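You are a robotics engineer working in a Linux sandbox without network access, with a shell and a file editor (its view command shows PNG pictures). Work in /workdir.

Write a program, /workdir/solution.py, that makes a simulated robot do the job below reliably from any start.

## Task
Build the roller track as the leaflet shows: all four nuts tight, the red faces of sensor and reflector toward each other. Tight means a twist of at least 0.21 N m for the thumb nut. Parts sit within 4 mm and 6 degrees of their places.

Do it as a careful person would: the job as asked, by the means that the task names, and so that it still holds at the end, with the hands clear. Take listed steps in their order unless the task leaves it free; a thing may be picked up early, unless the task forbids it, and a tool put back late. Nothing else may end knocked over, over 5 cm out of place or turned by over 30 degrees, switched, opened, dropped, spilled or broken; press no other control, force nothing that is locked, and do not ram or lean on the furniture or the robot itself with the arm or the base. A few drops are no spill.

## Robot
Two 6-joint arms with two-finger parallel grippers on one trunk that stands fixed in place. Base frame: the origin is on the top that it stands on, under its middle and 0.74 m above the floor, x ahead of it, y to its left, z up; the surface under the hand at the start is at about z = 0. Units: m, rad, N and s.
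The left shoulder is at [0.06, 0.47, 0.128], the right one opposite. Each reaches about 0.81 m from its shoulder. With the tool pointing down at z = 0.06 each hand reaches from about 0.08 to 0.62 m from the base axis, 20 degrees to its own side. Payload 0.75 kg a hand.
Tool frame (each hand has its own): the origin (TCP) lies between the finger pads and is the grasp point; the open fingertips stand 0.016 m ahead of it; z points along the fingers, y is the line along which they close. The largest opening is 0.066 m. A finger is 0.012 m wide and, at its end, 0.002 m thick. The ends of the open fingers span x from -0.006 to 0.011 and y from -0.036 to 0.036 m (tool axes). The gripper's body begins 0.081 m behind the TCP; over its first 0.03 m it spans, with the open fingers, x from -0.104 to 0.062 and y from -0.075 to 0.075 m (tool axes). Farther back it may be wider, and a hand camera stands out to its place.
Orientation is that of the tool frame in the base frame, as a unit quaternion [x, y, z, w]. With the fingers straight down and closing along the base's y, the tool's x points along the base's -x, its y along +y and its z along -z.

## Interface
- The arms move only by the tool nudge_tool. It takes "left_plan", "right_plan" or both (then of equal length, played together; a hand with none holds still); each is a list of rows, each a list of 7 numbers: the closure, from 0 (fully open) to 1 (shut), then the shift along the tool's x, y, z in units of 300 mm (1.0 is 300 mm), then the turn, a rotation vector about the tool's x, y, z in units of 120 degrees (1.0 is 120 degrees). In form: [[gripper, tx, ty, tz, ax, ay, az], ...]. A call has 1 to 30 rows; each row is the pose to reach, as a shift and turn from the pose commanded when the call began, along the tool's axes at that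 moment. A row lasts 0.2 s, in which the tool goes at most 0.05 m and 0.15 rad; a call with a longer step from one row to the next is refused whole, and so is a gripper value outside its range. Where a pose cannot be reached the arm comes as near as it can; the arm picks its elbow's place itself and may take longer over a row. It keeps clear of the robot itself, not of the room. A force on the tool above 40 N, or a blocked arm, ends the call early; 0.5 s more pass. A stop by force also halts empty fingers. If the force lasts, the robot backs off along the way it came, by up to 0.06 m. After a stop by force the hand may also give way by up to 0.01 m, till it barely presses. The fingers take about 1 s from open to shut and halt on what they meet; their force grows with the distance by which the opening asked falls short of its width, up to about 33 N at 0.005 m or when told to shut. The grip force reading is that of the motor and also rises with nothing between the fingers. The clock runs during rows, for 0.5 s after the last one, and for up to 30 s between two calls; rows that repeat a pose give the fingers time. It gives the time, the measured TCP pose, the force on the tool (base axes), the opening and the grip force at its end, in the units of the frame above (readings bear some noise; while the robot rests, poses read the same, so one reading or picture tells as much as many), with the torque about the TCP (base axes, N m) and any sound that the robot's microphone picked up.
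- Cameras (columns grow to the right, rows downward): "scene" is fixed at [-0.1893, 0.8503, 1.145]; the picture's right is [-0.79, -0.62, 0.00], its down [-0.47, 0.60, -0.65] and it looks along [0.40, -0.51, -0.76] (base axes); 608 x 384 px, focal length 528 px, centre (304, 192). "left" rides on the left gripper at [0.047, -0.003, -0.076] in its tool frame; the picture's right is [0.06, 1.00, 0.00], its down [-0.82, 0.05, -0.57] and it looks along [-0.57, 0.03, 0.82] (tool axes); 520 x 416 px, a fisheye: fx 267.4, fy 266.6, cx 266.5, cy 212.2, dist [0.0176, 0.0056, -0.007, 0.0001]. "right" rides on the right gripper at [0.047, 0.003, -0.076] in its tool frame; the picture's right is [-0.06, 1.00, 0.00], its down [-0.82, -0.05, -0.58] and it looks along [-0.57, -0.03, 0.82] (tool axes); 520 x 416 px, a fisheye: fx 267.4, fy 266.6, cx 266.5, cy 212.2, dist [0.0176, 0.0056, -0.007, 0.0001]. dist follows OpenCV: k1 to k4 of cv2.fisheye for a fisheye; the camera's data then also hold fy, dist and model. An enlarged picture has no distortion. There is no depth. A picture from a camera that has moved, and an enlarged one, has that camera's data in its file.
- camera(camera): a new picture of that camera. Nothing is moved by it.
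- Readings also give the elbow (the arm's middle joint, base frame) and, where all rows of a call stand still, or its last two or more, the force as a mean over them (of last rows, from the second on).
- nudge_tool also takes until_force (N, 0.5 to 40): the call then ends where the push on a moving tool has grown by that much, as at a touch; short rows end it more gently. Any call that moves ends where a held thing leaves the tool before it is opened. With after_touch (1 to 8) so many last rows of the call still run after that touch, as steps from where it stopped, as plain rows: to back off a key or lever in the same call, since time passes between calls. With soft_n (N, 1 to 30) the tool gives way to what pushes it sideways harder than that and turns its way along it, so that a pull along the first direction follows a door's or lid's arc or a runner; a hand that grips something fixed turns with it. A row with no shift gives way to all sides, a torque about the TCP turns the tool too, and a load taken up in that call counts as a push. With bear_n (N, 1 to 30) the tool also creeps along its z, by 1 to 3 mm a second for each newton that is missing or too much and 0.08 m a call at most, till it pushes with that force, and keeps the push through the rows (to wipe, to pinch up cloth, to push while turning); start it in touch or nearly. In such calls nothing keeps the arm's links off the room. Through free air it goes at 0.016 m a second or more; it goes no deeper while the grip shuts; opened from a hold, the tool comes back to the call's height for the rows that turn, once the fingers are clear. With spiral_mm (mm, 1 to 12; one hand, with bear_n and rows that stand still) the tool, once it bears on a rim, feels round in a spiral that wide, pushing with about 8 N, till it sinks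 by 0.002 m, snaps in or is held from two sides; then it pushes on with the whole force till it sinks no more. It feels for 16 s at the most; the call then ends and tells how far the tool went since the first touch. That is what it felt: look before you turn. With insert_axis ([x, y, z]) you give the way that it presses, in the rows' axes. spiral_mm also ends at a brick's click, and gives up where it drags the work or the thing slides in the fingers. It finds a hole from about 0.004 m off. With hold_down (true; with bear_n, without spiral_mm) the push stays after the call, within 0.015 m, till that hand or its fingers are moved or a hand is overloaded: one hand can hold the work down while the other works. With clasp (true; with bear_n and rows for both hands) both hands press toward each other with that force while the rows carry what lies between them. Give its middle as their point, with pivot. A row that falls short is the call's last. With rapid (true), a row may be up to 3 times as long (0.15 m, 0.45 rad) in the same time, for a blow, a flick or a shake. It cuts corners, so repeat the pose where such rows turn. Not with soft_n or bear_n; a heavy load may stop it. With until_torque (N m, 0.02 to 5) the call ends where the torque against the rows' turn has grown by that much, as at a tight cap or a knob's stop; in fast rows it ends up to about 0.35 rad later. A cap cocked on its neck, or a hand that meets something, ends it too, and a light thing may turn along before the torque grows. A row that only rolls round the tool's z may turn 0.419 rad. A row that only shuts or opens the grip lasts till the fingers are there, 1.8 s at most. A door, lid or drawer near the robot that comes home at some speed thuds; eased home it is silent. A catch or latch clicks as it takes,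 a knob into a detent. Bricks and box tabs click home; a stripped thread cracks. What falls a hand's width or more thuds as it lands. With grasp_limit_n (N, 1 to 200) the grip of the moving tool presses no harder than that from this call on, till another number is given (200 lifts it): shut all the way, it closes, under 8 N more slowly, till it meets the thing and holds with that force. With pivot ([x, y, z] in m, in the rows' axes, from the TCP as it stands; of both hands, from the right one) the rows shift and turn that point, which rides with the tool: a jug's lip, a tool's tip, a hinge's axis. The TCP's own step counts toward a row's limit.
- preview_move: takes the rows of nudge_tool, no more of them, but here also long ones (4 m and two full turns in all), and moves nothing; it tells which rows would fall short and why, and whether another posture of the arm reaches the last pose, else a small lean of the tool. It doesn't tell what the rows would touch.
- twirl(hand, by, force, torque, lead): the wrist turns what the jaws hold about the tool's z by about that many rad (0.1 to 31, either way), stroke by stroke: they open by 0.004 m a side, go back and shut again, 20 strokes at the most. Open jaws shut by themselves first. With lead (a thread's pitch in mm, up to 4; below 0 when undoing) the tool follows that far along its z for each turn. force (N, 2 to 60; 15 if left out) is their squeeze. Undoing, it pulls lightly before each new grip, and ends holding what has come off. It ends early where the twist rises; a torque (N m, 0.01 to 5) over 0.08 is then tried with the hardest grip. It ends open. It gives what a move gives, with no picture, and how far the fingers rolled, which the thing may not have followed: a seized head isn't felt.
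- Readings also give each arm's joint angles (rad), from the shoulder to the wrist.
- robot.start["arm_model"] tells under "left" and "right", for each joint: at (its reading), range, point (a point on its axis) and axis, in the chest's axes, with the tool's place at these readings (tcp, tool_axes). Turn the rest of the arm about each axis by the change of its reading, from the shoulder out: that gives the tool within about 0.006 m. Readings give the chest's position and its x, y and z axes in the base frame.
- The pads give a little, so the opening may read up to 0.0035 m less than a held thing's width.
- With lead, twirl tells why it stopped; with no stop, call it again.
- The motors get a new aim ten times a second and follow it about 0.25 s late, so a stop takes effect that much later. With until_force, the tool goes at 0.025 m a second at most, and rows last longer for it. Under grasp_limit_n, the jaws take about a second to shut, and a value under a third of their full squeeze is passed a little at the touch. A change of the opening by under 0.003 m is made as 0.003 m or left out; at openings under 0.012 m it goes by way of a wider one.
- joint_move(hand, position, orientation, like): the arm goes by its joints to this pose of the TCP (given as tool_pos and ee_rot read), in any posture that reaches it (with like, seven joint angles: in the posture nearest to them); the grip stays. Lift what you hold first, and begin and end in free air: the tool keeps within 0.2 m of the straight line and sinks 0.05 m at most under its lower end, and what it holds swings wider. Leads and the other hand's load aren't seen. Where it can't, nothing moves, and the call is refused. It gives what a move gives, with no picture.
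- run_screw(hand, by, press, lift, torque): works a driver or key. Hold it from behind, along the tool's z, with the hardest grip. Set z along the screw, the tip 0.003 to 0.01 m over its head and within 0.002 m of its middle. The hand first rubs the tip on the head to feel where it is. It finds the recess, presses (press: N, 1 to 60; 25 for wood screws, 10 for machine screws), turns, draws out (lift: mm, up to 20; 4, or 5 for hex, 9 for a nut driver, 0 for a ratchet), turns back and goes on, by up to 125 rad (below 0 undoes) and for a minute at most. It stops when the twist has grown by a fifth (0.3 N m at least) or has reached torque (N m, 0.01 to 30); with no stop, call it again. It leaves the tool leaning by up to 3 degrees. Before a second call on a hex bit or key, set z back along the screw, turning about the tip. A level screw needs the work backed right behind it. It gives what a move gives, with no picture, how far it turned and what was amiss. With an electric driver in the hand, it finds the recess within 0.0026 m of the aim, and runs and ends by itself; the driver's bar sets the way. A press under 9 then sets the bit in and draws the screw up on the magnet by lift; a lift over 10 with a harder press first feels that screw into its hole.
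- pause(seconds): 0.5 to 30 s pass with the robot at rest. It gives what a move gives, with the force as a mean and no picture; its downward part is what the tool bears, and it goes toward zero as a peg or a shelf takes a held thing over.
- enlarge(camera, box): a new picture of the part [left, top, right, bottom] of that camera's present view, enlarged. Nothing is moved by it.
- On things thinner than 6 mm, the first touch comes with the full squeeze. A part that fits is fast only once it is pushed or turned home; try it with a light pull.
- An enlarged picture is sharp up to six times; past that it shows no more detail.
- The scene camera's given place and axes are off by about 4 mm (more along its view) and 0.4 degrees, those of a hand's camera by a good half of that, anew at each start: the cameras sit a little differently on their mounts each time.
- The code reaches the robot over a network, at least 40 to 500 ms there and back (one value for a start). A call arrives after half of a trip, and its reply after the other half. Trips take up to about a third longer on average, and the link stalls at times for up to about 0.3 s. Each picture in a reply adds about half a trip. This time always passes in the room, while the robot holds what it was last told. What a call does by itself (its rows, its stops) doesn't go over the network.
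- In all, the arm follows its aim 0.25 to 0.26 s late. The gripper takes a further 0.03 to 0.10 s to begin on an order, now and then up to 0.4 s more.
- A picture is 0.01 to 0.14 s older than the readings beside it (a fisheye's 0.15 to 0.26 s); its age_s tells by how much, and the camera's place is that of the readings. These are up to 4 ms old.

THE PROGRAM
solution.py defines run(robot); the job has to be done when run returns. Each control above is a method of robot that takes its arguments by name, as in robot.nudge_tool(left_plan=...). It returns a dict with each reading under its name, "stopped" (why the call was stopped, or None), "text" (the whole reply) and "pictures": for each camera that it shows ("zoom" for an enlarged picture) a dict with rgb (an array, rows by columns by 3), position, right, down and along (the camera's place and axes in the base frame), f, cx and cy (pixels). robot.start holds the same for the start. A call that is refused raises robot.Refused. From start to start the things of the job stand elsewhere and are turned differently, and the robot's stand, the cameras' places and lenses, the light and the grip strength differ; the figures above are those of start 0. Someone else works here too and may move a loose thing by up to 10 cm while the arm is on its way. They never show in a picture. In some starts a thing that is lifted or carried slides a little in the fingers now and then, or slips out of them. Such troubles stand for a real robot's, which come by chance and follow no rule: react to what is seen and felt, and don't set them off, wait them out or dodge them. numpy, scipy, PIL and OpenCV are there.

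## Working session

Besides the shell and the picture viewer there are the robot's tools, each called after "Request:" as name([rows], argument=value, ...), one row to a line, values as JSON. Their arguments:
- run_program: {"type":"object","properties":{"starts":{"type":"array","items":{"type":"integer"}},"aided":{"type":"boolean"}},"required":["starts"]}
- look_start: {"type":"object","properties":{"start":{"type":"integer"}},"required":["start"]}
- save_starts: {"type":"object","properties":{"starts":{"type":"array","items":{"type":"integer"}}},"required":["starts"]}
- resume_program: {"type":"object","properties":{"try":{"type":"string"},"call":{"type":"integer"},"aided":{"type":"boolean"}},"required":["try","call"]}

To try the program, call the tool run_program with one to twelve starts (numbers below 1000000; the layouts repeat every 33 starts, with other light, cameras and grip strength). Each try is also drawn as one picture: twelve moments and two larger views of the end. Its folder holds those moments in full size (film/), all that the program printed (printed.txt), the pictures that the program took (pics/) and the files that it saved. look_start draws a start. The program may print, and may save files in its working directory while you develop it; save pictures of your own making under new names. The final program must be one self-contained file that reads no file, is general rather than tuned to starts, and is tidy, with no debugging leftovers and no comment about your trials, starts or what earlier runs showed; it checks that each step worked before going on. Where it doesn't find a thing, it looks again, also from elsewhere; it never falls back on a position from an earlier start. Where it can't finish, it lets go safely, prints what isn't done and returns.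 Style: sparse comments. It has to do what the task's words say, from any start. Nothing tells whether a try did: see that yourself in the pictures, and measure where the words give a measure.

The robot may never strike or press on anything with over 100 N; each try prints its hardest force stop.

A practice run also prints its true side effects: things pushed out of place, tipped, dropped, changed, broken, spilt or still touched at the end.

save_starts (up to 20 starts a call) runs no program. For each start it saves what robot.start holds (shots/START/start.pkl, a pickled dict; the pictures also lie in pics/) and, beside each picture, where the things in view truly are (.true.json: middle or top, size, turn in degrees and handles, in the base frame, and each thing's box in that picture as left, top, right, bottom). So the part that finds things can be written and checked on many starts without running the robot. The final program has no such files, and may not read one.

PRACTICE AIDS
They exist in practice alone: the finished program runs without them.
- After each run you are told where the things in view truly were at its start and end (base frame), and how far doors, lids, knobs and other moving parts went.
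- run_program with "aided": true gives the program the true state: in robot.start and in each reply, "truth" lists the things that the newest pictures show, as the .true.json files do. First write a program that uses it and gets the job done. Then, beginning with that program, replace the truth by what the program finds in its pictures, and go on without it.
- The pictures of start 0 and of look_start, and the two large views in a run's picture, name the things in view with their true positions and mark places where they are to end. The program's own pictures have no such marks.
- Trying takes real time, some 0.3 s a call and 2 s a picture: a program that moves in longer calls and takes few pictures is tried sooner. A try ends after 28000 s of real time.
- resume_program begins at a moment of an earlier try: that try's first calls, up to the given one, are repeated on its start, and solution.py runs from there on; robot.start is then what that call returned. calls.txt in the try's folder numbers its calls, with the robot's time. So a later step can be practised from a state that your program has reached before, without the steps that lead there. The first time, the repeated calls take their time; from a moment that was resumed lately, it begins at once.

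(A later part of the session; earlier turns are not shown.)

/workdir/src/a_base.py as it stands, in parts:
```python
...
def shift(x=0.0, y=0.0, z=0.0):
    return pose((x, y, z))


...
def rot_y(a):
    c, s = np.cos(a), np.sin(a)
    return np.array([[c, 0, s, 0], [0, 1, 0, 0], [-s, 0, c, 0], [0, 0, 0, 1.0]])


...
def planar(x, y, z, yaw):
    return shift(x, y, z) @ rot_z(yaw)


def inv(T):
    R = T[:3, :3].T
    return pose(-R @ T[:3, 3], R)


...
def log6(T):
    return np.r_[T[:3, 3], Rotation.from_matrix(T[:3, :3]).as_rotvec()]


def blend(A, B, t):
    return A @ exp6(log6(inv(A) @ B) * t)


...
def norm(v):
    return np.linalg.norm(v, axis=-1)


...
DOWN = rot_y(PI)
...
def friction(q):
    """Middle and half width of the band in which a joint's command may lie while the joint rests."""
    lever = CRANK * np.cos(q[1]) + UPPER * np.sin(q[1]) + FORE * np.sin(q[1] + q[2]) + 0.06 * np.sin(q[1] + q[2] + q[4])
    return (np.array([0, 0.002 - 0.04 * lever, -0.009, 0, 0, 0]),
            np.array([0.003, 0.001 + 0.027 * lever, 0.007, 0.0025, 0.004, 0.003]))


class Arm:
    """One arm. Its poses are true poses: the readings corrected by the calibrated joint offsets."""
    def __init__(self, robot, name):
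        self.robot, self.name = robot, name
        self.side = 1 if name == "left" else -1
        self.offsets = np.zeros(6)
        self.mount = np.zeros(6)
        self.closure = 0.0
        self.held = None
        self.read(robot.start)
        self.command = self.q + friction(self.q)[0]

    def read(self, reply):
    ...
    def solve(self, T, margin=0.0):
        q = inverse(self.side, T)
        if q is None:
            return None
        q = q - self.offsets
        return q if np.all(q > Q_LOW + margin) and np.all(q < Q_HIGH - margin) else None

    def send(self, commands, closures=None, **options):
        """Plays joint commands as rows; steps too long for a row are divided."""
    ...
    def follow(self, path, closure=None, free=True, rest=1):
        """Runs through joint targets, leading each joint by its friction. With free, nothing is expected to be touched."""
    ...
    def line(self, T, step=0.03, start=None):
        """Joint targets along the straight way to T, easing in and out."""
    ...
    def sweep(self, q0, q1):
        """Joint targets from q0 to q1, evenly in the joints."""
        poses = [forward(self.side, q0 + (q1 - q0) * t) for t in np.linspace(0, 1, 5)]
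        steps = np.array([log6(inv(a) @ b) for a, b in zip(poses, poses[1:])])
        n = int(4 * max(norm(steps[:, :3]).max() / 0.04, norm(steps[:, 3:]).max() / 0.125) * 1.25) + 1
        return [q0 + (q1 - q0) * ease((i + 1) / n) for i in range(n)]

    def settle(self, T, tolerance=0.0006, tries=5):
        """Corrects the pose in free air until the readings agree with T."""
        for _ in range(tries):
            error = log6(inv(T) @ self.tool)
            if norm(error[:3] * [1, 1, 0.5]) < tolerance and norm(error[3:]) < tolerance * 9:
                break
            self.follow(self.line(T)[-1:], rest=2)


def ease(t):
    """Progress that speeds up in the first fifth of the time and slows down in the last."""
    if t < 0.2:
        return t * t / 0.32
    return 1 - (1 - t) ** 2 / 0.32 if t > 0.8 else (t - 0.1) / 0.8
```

View /workdir/v/a.png

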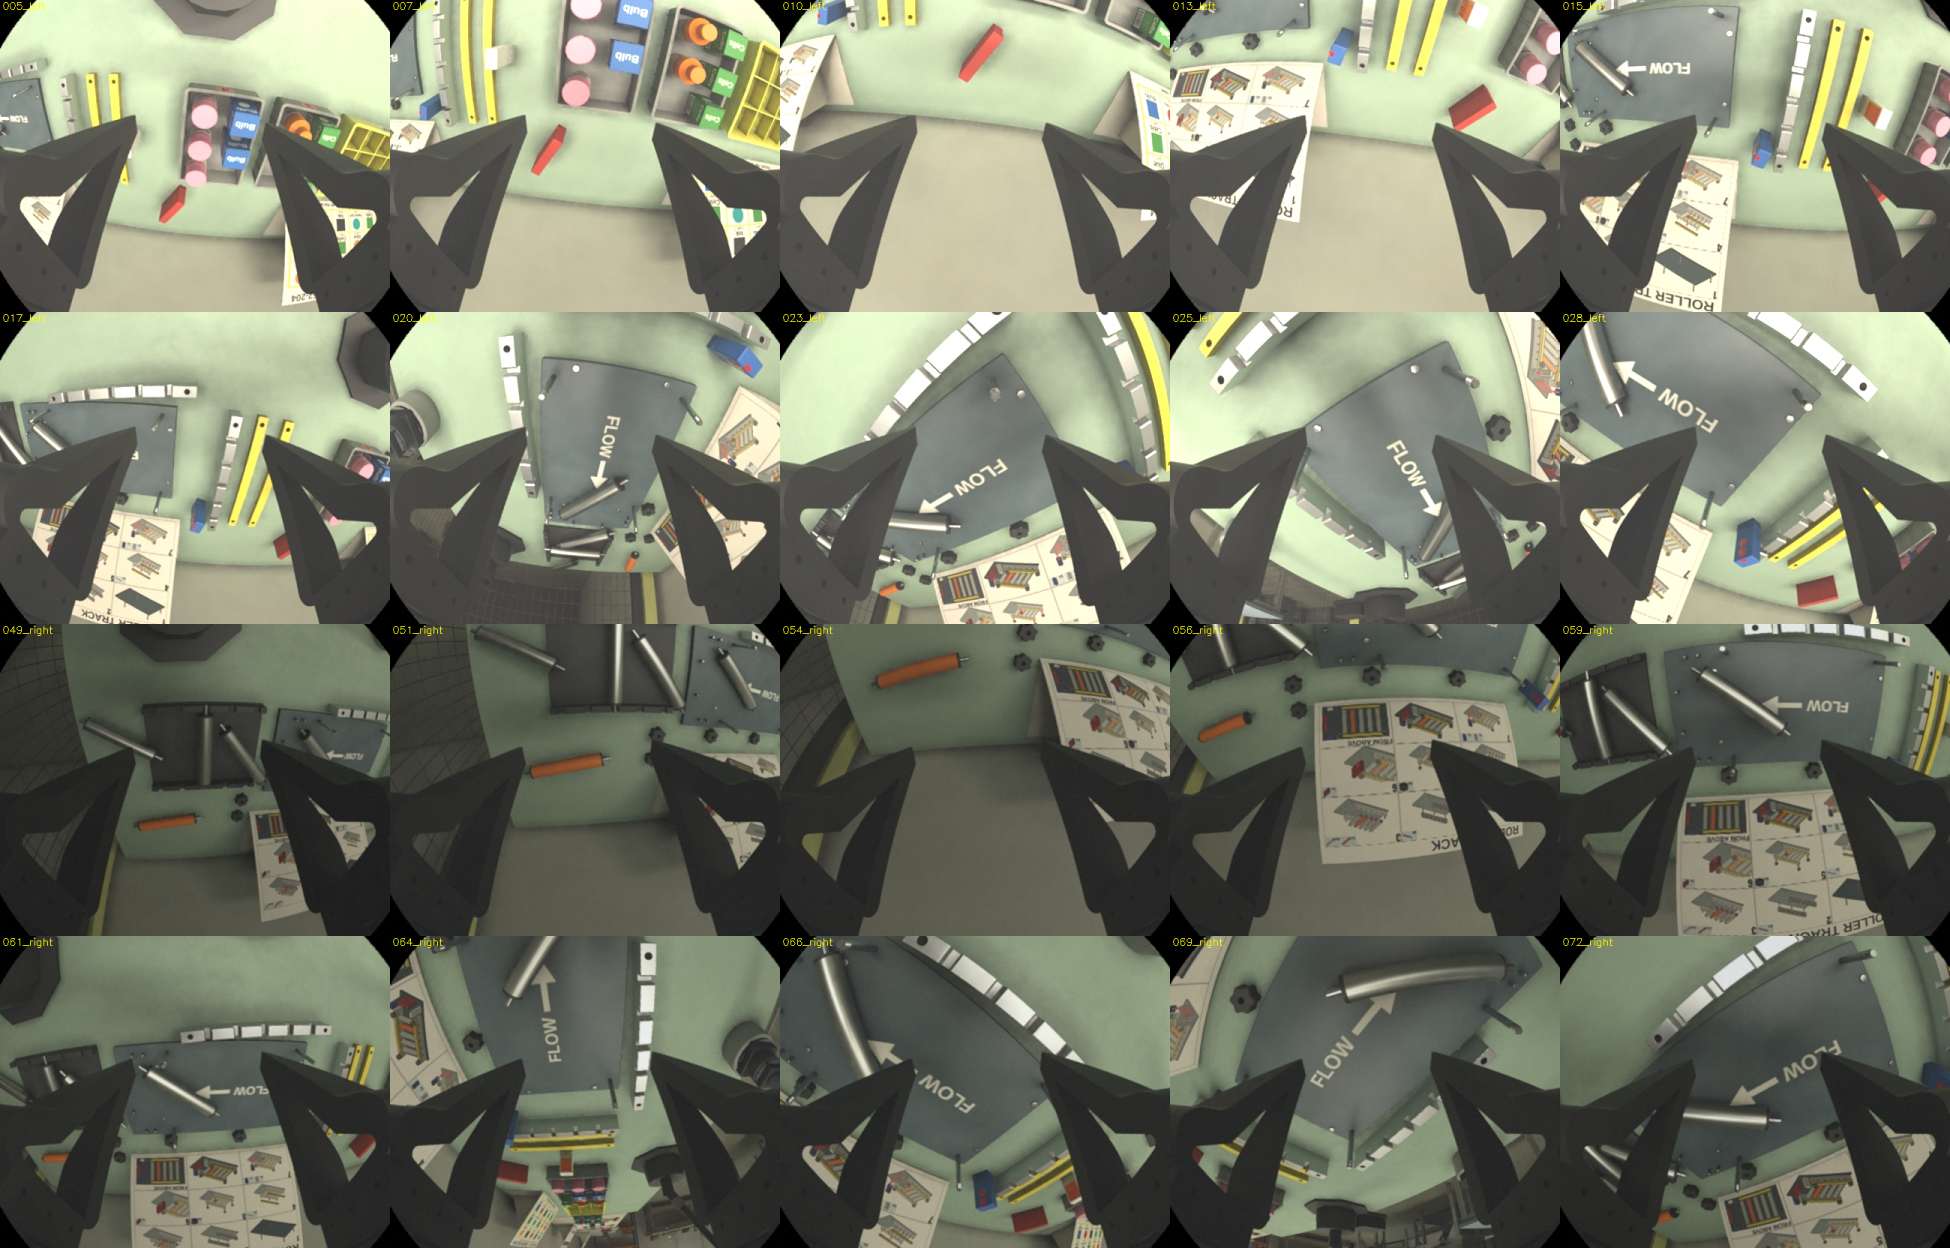

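```bash
cd /workdir; python3 - <<'E'
s=open('src/a_base.py').read()
a=s.index('    def settle(');b=s.index('def ease')
s=s[:a]+'''    def settle(self, T, onward, tolerance=0.0006, tries=5):
        """Comes to rest at T in free air, each joint from the side from which it will go on toward the pose onward."""
        goal = self.line(T)[-1]
        way = np.where(self.line(blend(T, onward, 0.5), start=T)[-1] >= goal, 1, -1)
        middle, band = friction(goal)
        command = goal + middle + way * band
        back = np.ones(6, bool)
        for _ in range(tries):
            retreat = way * back * (2 * band + 0.005)
            self.send([command - retreat * k for k in (1, 1, 0.4, 0.15, 0, 0, 0)][0 if back.any() else 4:])
            error = log6(inv(T) @ self.tool)
            self.trace.append(np.r_[error, (goal - self.q) * way])
            if norm(error[:3] * [1, 1, 0.5]) < tolerance and norm(error[3:]) < tolerance * 9:
                break
            short = goal - self.q
            back = short * way < -0.0008
            command = command + np.where(back | (short * way > 0), short, 0)
        self.command = self.q + middle + way * band


'''+s[b:]
s=s.replace("self.held = None\n","self.held = None\n        self.trace = []\n")
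open('src/a_base.py','w').write(s)
E
cat > exp1.py <<'E'
import pickle
def run(robot):
    out=[]
    arms=[Arm(robot,'left'),Arm(robot,'right')]
    def go(a,T):
        a.follow(a.sweep(a.q,a.solve(T)),rest=0)
    for a in arms: go(a,shift(.3,.47*a.side,.3)@DOWN)
    for a in arms:
        s=a.side
        for x,y,z,yaw,tilt in ((.25,.2,.15,0,0),(.27,.03,.14,-90,0),(.41,.06,.15,-90,5),(.33,.15,.15,0,0)):
            T=planar(x,y*s,z,np.radians(yaw)*s)@DOWN@rot_y(-np.radians(tilt))
            go(a,T)
            a.trace=[]
            N=shift(z=-.02)@T
            a.settle(T,N,.0001,4)
            a.follow(a.line(N,.006))
            a.trace.append(np.r_[log6(inv(N)@a.tool),a.solve(N)-a.q])
            out.append(np.array(a.trace))
        go(a,shift(.3,.3*a.side,.25)@DOWN);go(a,shift(.25,.55*a.side,.3)@DOWN)
    pickle.dump(out,open('log.pkl','wb'))
E
cat src/a_base.py exp1.py > solution.py
```

```text
(no output)
```

Request:
run_program(starts=[3])

```text
start 3: the program ran to its end; ended at 129 s after 54 calls; force stops 0; side effects: none; picture: runs/009_start3/film.png
truly, at the start (base frame, m): slotted rail middle [0.22, -0.011, 0.02], turned 94.0 degrees; guide strip middle [0.38, 0.249, 0.008], turned 0.0 degrees; slotted rail middle [0.38, 0.197, 0.02], turned 0.0 degrees; guide strip middle [0.38, 0.301, 0.008], turned 0.0 degrees; plain roller middle [0.351, -0.343, 0.02], turned -52.0 degrees; plain roller middle [0.299, -0.593, 0.017], turned -32.0 degrees; plain roller middle [0.339, -0.156, 0.026], turned -39.0 degrees; brake roller middle [0.542, -0.522, 0.014], turned -172.0 degrees; plain roller middle [0.333, -0.428, 0.024], turned -90.0 degrees; light sensor middle [0.471, 0.16, 0.038], turned -18.0 degrees; reflector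 middle [0.37, 0.339, 0.038], turned 178.0 degrees; end stop middle [0.559, 0.429, 0.031], turned 61.0 degrees; thumb nut middle [0.477, -0.027, 0.009], turned 25.0 degrees; thumb nut middle [0.479, -0.331, 0.009], turned -15.0 degrees; thumb nut middle [0.478, -0.19, 0.009], turned 53.0 degrees; thumb nut middle [0.537, -0.334, 0.009], turned -66.0 degrees
truly, at the end (base frame, m): slotted rail middle [0.22, -0.011, 0.02], turned 94.0 degrees; guide strip middle [0.38, 0.249, 0.008], turned 0.0 degrees; slotted rail middle [0.38, 0.197, 0.02], turned 0.0 degrees; guide strip middle [0.38, 0.301, 0.008], turned 0.0 degrees; plain roller middle [0.351, -0.343, 0.02], turned -52.0 degrees; plain roller middle [0.299, -0.593, 0.017], turned -32.0 degrees; plain roller middle [0.339, -0.156, 0.026], turned -39.0 degrees; brake roller middle [0.542, -0.522, 0.014], turned -172.0 degrees; plain roller middle [0.333, -0.428, 0.024], turned -90.0 degrees; light sensor middle [0.471, 0.16, 0.038], turned -18.0 degrees; reflector middle [0.37, 0.339, 0.038], turned 178.0 degrees; end stop middle [0.559, 0.429, 0.031], turned 61.0 degrees; thumb nut middle [0.477, -0.027, 0.009], turned 25.0 degrees; thumb nut middle [0.479, -0.331, 0.009], turned -15.0 degrees; thumb nut middle [0.478, -0.19, 0.009], turned 53.0 degrees; thumb nut middle [0.537, -0.334, 0.009], turned -66.0 degrees
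```

```bash
cd /workdir; d=$(ls -d runs/* | tail -1); python3 - <<E
import pickle,numpy as np
np.set_printoptions(suppress=True,linewidth=170,precision=1)
L=pickle.load(open('$d/log.pkl','rb'))
for l in L: print(l*1000)
E
```

```text
[[ 0.1  1.5 -1.   3.9 -7.8 -1.9  0.1  9.8 -7.7  4.3 -5.5 -3.2]
 [-0.2  0.8  1.4 -6.   7.9 -5.9 -3.7 -5.5  1.4 -3.1  5.4 -1.4]
 [-0.1 -0.1  0.4  4.1 -1.7 -1.8 -0.7  2.  -3.6 -1.  -6.  -0.8]
 [-0.9  0.7 -1.7 -5.6  0.2 -3.8 -1.6 -1.3  7.3  3.2 10.7 -3. ]
 [ 1.9 -0.6 -0.4 -1.7 -1.8 12.2 -7.2  2.1 -1.   2.6 -1.4  4.2]]
[[  0.1  -1.    3.8   1.6   4.4   0.1  -1.9  -3.1  -7.6   0.4  -6.1   1.8]
 [ -1.    0.5  -4.5  -4.3 -12.5  -1.4   0.6   7.4   3.   -1.5  -2.8   0.6]
 [ -0.1  -1.    1.5   2.9   3.1   1.5  -1.4  -2.5  -0.9  -1.3   0.7  -0.3]
 [ -0.3   1.2  -1.3  -5.4  -2.7   0.1   0.5   1.1   2.6   3.7  -1.1  -0.2]
 [  1.    0.4   0.4  -1.4   1.8   2.7   0.7   1.6  -4.    2.1   1.4   3.1]]
[[ -1.3  -2.    0.2  -0.9  -1.7   4.5  -4.3  -3.6  -6.8  -0.1  -5.2  -0.4]
 [ -0.5  -0.9   0.2   5.4  -0.7   1.3  -0.2   1.9   2.8  -4.5   4.1  -1.1]
 [ -0.5  -1.2  -1.3  -5.5  -8.5   0.2  -1.6 -12.3 -17.6  -1.5 -15.4   1. ]
 [  0.3   0.2   0.2   1.3   6.5  -1.4  -0.6   5.3   9.    3.4   9.4   2.2]
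 [ -0.4   0.    0.3  -1.1  -1.6   4.3  -0.4   0.3  -1.5  -0.3   3.2   4. ]]
[[ -0.    1.1   0.6  -5.9   0.2  -1.9  -0.   -0.7  -1.1  -3.7   2.9  -2.6]
 [ -0.9  -0.6   0.8   2.    2.2  -3.8  -2.2  -3.9   2.8   3.   -1.2  -1.1]
 [  1.3   0.    1.2  -2.    2.    4.1   2.3   0.1  -4.2   0.3  -1.2   1.9]
 [ -1.5   0.    1.2   2.   -1.9  -2.   -2.6  -2.2  -1.   -0.2  -5.9   0.6]
 [  1.   -0.1  -2.3  -3.9   4.3   0.2  -1.6   0.    7.9  -0.8 -13.6  -1.2]]
[[ 0.1 -0.4  0.8 -0.1 -7.6 -0.2 -3.2  3.3 -6.5  6.4 -7.6 -4.8]
 [-1.   0.8  0.8  3.9  4.1 -0.   1.7 -8.1  6.5 -1.1  3.9  2.1]
 [ 1.  -0.1  0.8 -4.   2.1  5.8  0.1  2.7 -5.8 -4.1 -5.2 -4.5]
 [ 0.3  0.  -0.1  5.9  0.2 -4.1 -2.7 -2.5  3.2  3.3  5.7  0.5]
 [-1.6 -0.6 -1.6 -6.  -1.8  5.9  6.2  4.1  0.8 -2.1  1.   1.1]]
[[-1.7 -0.7  0.2 -2.5 -8.3 -7.   2.2 -2.2  2.9 -5.9 -5.7 -9.7]
 [ 0.   1.1 -0.4 -2.6 -0.1  2.7 -1.1  1.2 -0.7 -2.4  1.6  3.5]
 [ 0.7 -1.3  3.4 -0.2  6.2  1.5  2.  -5.6 -2.2  2.5 -2.1 -0.3]
 [ 0.3  2.2  0.5 -1.5  4.3 -2.9 -4.   1.  -3.4  0.4  2.2  1.1]
 [-0.1 -3.5 -4.5  4.  -6.8  2.8  6.1  2.3 11.4  0.7 -5.8  3.2]]
[[-2.7  0.6  0.7  5.5 -3.4 -4.6 -5.1  2.2  1.9  2.2 -6.7  0.5]
 [-1.4  2.9 -1.3 -1.5 -1.9 -1.6 -4.8 -5.  -4.2 -2.   0.1  3.3]
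 [-0.7 -1.8  0.2  5.9 -3.5 -1.7  0.9  1.9  2.8  2.  -5.7 -2.5]
 [ 1.3  1.   0.6 -5.6  5.3  4.5  0.5 -0.6 -3.1 -0.7  5.2  3.9]
 [-1.4 -0.8 -3.6  5.2 -8.3 -1.7  0.5  3.   6.6 -1.7  0.   1.7]]
[[-0.8 -1.4  1.4  2.   0.2  9.9 -3.1 -0.2 -4.5 -1.2 -3.  -7. ]
 [ 0.5 -0.5  1.3  1.7  3.8 -4.1 -0.7 -0.9 -3.1  1.9 -0.3  5.2]
 [-0.8 -0.5 -0.6 -2.  -5.7  5.9 -0.8  3.4 -2.8 -3.2 -4.6 -5.7]
 [-1.1 -0.7 -0.2  4.   6.1  1.9 -4.1 -5.   7.9  2.1  9.8  2.6]
 [ 1.6  1.4 -0.2 -3.8 -3.8 -4.  -5.3  3.5 -4.3  0.5  6.2 -1.4]]
```

```bash
cd /workdir; cat > exp1.py <<'E'
import pickle
def run(robot):
    out=[]
    a=Arm(robot,'left')
    T=planar(.3,.1,.16,-1.5)@DOWN
    a.follow(a.sweep(a.q,a.solve(T)),rest=2)
    c=a.command.copy(); band=friction(c)[1]
    def rec(n): out.append((n,a.command-c,a.q-c,log6(inv(T)@a.tool)))
    rec('start')
    for i in range(3): a.send([c]); rec('zero')
    for i in range(4): a.send([c-(2*band+.006)*k for k in (1,1,.4,.15,0,0,0)]); rec('fast')
    for i in range(4): a.send([c-(2*band+.008)*k for k in (.5,1,1,.8,.6,.45,.3,.2,.1,.05,0,0)]); rec('slow')
    for i in range(4): a.send([c+(1.5*band+.002)*k for k in (1,-.9,.8,-.7,.6,-.5,.4,-.3,.2,-.1,0)]); rec('dither')
    for i in range(4): a.send([c+.002*(i+1)+(1.5*band+.002)*k for k in (1,-.9,.8,-.7,.6,-.5,.4,-.3,.2,-.1,0)]); rec('dither+')
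    for i in range(12): a.send([c+.008+.002*(i+1)]); rec('step')
    for i in range(2): a.read(robot.pause(seconds=3)); rec('pause')
    pickle.dump(out,open('log.pkl','wb'))
E
cat src/a_base.py exp1.py > solution.py
```

```text
(no output)
```

Request:
run_program(starts=[3])

```text
start 3: the program ran to its end; ended at 72 s after 34 calls; force stops 0; side effects: none; picture: runs/010_start3/film.png
truly, at the start (base frame, m): slotted rail middle [0.22, -0.011, 0.02], turned 94.0 degrees; guide strip middle [0.38, 0.249, 0.008], turned 0.0 degrees; slotted rail middle [0.38, 0.197, 0.02], turned 0.0 degrees; guide strip middle [0.38, 0.301, 0.008], turned 0.0 degrees; plain roller middle [0.351, -0.343, 0.02], turned -52.0 degrees; plain roller middle [0.299, -0.593, 0.017], turned -32.0 degrees; plain roller middle [0.339, -0.156, 0.026], turned -39.0 degrees; brake roller middle [0.542, -0.522, 0.014], turned -172.0 degrees; plain roller middle [0.333, -0.428, 0.024], turned -90.0 degrees; light sensor middle [0.471, 0.16, 0.038], turned -18.0 degrees; reflector middle [0.37, 0.339, 0.038], turned 178.0 degrees; end stop middle [0.559, 0.429, 0.031], turned 61.0 degrees; thumb nut middle [0.477, -0.027, 0.009], turned 25.0 degrees; thumb nut middle [0.479, -0.331, 0.009], turned -15.0 degrees; thumb nut middle [0.478, -0.19, 0.009], turned 53.0 degrees; thumb nut middle [0.537, -0.334, 0.009], turned -66.0 degrees
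truly, at the end (base frame, m): slotted rail middle [0.22, -0.011, 0.02], turned 94.0 degrees; guide strip middle [0.38, 0.249, 0.008], turned 0.0 degrees; slotted rail middle [0.38, 0.197, 0.02], turned 0.0 degrees; guide strip middle [0.38, 0.301, 0.008], turned 0.0 degrees; plain roller middle [0.351, -0.343, 0.02], turned -52.0 degrees; plain roller middle [0.299, -0.593, 0.017], turned -32.0 degrees; plain roller middle [0.339, -0.156, 0.026], turned -39.0 degrees; brake roller middle [0.542, -0.522, 0.014], turned -172.0 degrees; plain roller middle [0.333, -0.428, 0.024], turned -90.0 degrees; light sensor middle [0.471, 0.16, 0.038], turned -18.0 degrees; reflector middle [0.37, 0.339, 0.038], turned 178.0 degrees; end stop middle [0.559, 0.429, 0.031], turned 61.0 degrees; thumb nut middle [0.477, -0.027, 0.009], turned 25.0 degrees; thumb nut middle [0.479, -0.331, 0.009], turned -15.0 degrees; thumb nut middle [0.478, -0.19, 0.009], turned 53.0 degrees; thumb nut middle [0.537, -0.334, 0.009], turned -66.0 degrees
```

```bash
cd /workdir; d=$(ls -d runs/* | tail -1); python3 - <<E
import pickle,numpy as np
np.set_printoptions(suppress=True,linewidth=170,precision=1)
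L=pickle.load(open('$d/log.pkl','rb'))
for l in L: print(l[0],round(l[1][0]*1000),l[2]*1000,l[3][:3]*1000)
E
```

```text
start 0 [-3.  28.7  2.  -2.5  4.   3. ] [-1.8 -0.4  0. ]
zero 0 [-2.9 28.2  2.6 -2.5  3.8  3.1] [-1.7 -0.5  0. ]
zero 0 [-3.1 28.   3.  -2.5  3.8  3. ] [-1.6 -0.5  0. ]
zero 0 [-3.  27.4  3.9 -2.5  3.3  3. ] [-1.5 -0.6  0. ]
fast 0 [-4.8  3.2 10.6 -5.6 -7.1 -6.6] [-0.4  0.5 -8.7]
fast 0 [-3.7  2.5 13.8 -6.4 -5.2 -4.3] [ 0.4 -0.4 -8. ]
fast 0 [-3.9  4.8  6.9 -8.7 -1.9 -4.3] [-0.2  0.6 -9.1]
fast 0 [-2.9 -1.1 14.8 -3.6 -7.6 -2.4] [-0.1 -1.1 -9.3]
slow 0 [-3.5  1.7 12.5 -5.6 -7.6 -2.7] [-0.4 -0.2 -8.8]
slow 0 [-4.8  5.1  9.3 -3.5 -0.1 -4.3] [ 0.2 -0.4 -8.2]
slow 0 [-2.   1.9 15.1 -6.5 -6.1 -1.1] [ 0.2 -1.1 -7.9]
slow 0 [-6.5  0.1 15.6 -5.1 -6.9 -8.5] [ 1.   0.4 -8.5]
dither 0 [-1.7 11.3 17.9 -3.6 -6.6 -2.7] [ 0.  -1.8 -2.9]
dither 0 [-0.3 13.1 20.6 -3.8 -4.7 -1.4] [ 0.6 -2.8 -1.3]
dither 0 [-3.7 13.8 18.9 -2.1 -4.  -4.9] [ 0.9 -1.6 -1.5]
dither 0 [-2.7 14.3 21.1 -5.3 -4.1 -3.5] [ 1.4 -1.7 -0.6]
dither+ 2 [ 0.3 17.6 17.7 -1.5 -5.2 -1.1] [-0.6 -3.  -0.2]
dither+ 4 [ 3.2 17.4 24.8 -1.1 -1.8  0.6] [ 0.9 -5.3  1.8]
dither+ 6 [ 5.7 18.4 25.6  2.1 -0.   3.9] [ 0.5 -7.1  2.5]
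dither+ 8 [ 8.3 19.9 27.   2.3  5.2  6.4] [ 1.1 -8.7  3.5]
step 10 [ 7.8 19.  28.2  5.9  4.4  5.5] [ 1.  -9.2  3.5]
step 12 [ 7.7 19.6 27.6  6.4  5.9  5.3] [ 1.2 -9.3  3.6]
step 14 [10.2 19.2 28.3  6.8  7.6  8. ] [  1.  -10.6   3.6]
step 16 [12.4 19.6 29.6 13.8  8.2  8. ] [  0.3 -12.9   4.1]
step 18 [13.5 20.7 31.4 14.  13.5  9.1] [  1.4 -14.    5.1]
step 20 [18.9 22.3 33.9 13.5 13.5 15.7] [  0.9 -16.3   6.5]
step 22 [22.  26.7 35.3 13.4 14.5 20.1] [  0.6 -17.7   8.8]
step 24 [22.  26.7 36.7 20.3 15.1 19.2] [  0.4 -19.1   9.2]
step 26 [21.9 28.  39.  23.3 16.5 18.9] [  0.9 -20.   10.4]
step 28 [27.6 30.4 39.4 21.3 18.5 24.6] [  0.4 -22.   11.5]
step 30 [26.4 33.6 40.7 27.1 20.8 24.1] [  0.7 -22.9  13.2]
step 32 [28.2 35.  43.3 27.4 24.9 25.9] [  1.6 -24.3  14.5]
pause 32 [27.9 35.8 45.4 27.8 23.9 25.5] [  1.9 -24.4  15.4]
pause 32 [29.3 35.9 47.8 26.3 22.2 26.9] [  2.1 -24.8  16.2]
```

```bash
cd /workdir
python3 - <<'E'
s=open('src/a_base.py').read()
a=s.index('    def settle(');b=s.index('def ease')
s=s[:a]+'''    def settle(self, T, tolerance=0.0008, tries=4):
        """Corrects the pose in free air until the readings agree with T."""
        for _ in range(tries):
            error = log6(inv(T) @ self.tool)
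            if norm(error[:3] * [1, 1, 0.4]) < tolerance and norm(error[3:] * [0.4, 0.4, 1]) < tolerance * 8:
                break
            short = self.line(T)[-1] - self.q
            middle, band = friction(self.q)
            gap = self.command - self.q - middle
            slack = np.maximum(band * [0.5, 0.7, 0.5, 0.3, 0.3, 0.3] - np.sign(short) * gap, 0)
            change = 0.8 * short + np.sign(short) * slack * (np.abs(short) > 0.0012)
            self.send([self.command + change * k for k in (0.6, 0.9, 1)])
            self.anchor()

    def anchor(self):
        """In free air the command lies within the friction band: this keeps its estimate from drifting."""
        middle, band = friction(self.q)
        self.command = self.q + middle + np.clip(self.command - self.q - middle, -band, band)


'''+s[b:]
s=s.replace("        self.trace = []\n","")
open('src/a_base.py','w').write(s)
E
cat > exp1.py <<'E'
import pickle
def run(robot):
    out=[]
    arms=[Arm(robot,'left'),Arm(robot,'right')]
    def go(a,T):
        q=a.solve(T)
        if q is None: print('unreach',a.name,T[:3,3]); return False
        st=a.follow(a.sweep(a.q,q),rest=2)
        if st: print('stopped',st)
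        return True
    go(arms[1],shift(.2,-.52,.3)@DOWN)
    for a in arms:
        s=a.side; y0=.42 if s==1 else .52
        for x,y,z,yaw,tilt in ((.2,y0,.3,0,0),(.37,y0,.3,0,0),(.5,y0,.31,0,5),(.42,.24,.29,0,10),(.34,.15,.26,0,0),(.2,.14,.27,0,0),(.31,.1,.2,-90,8),(.36,.09,.14,-130,0),(.27,.06,.14,-45,0),(.29,.05,.15,30,0)):
            T=planar(x,y*s,z,np.radians(yaw)*s)@DOWN@rot_y(-np.radians(tilt))
            if go(a,T):
                es=[log6(inv(T)@a.tool)]
                if yaw==30:
                    for k in range(4): a.settle(T,.0005,1); es.append(log6(inv(T)@a.tool))
                p=robot.camera(camera=a.name)['pictures'][a.name]
                out.append((a.name,a.q,a.read_pose,a.opening,p,np.array(es)))
        if s==1: go(a,shift(.25,.5*a.side,.3)@DOWN)
    pickle.dump(out,open('log.pkl','wb'))
E
cat src/a_base.py exp1.py > solution.py
```

```text
(no output)
```

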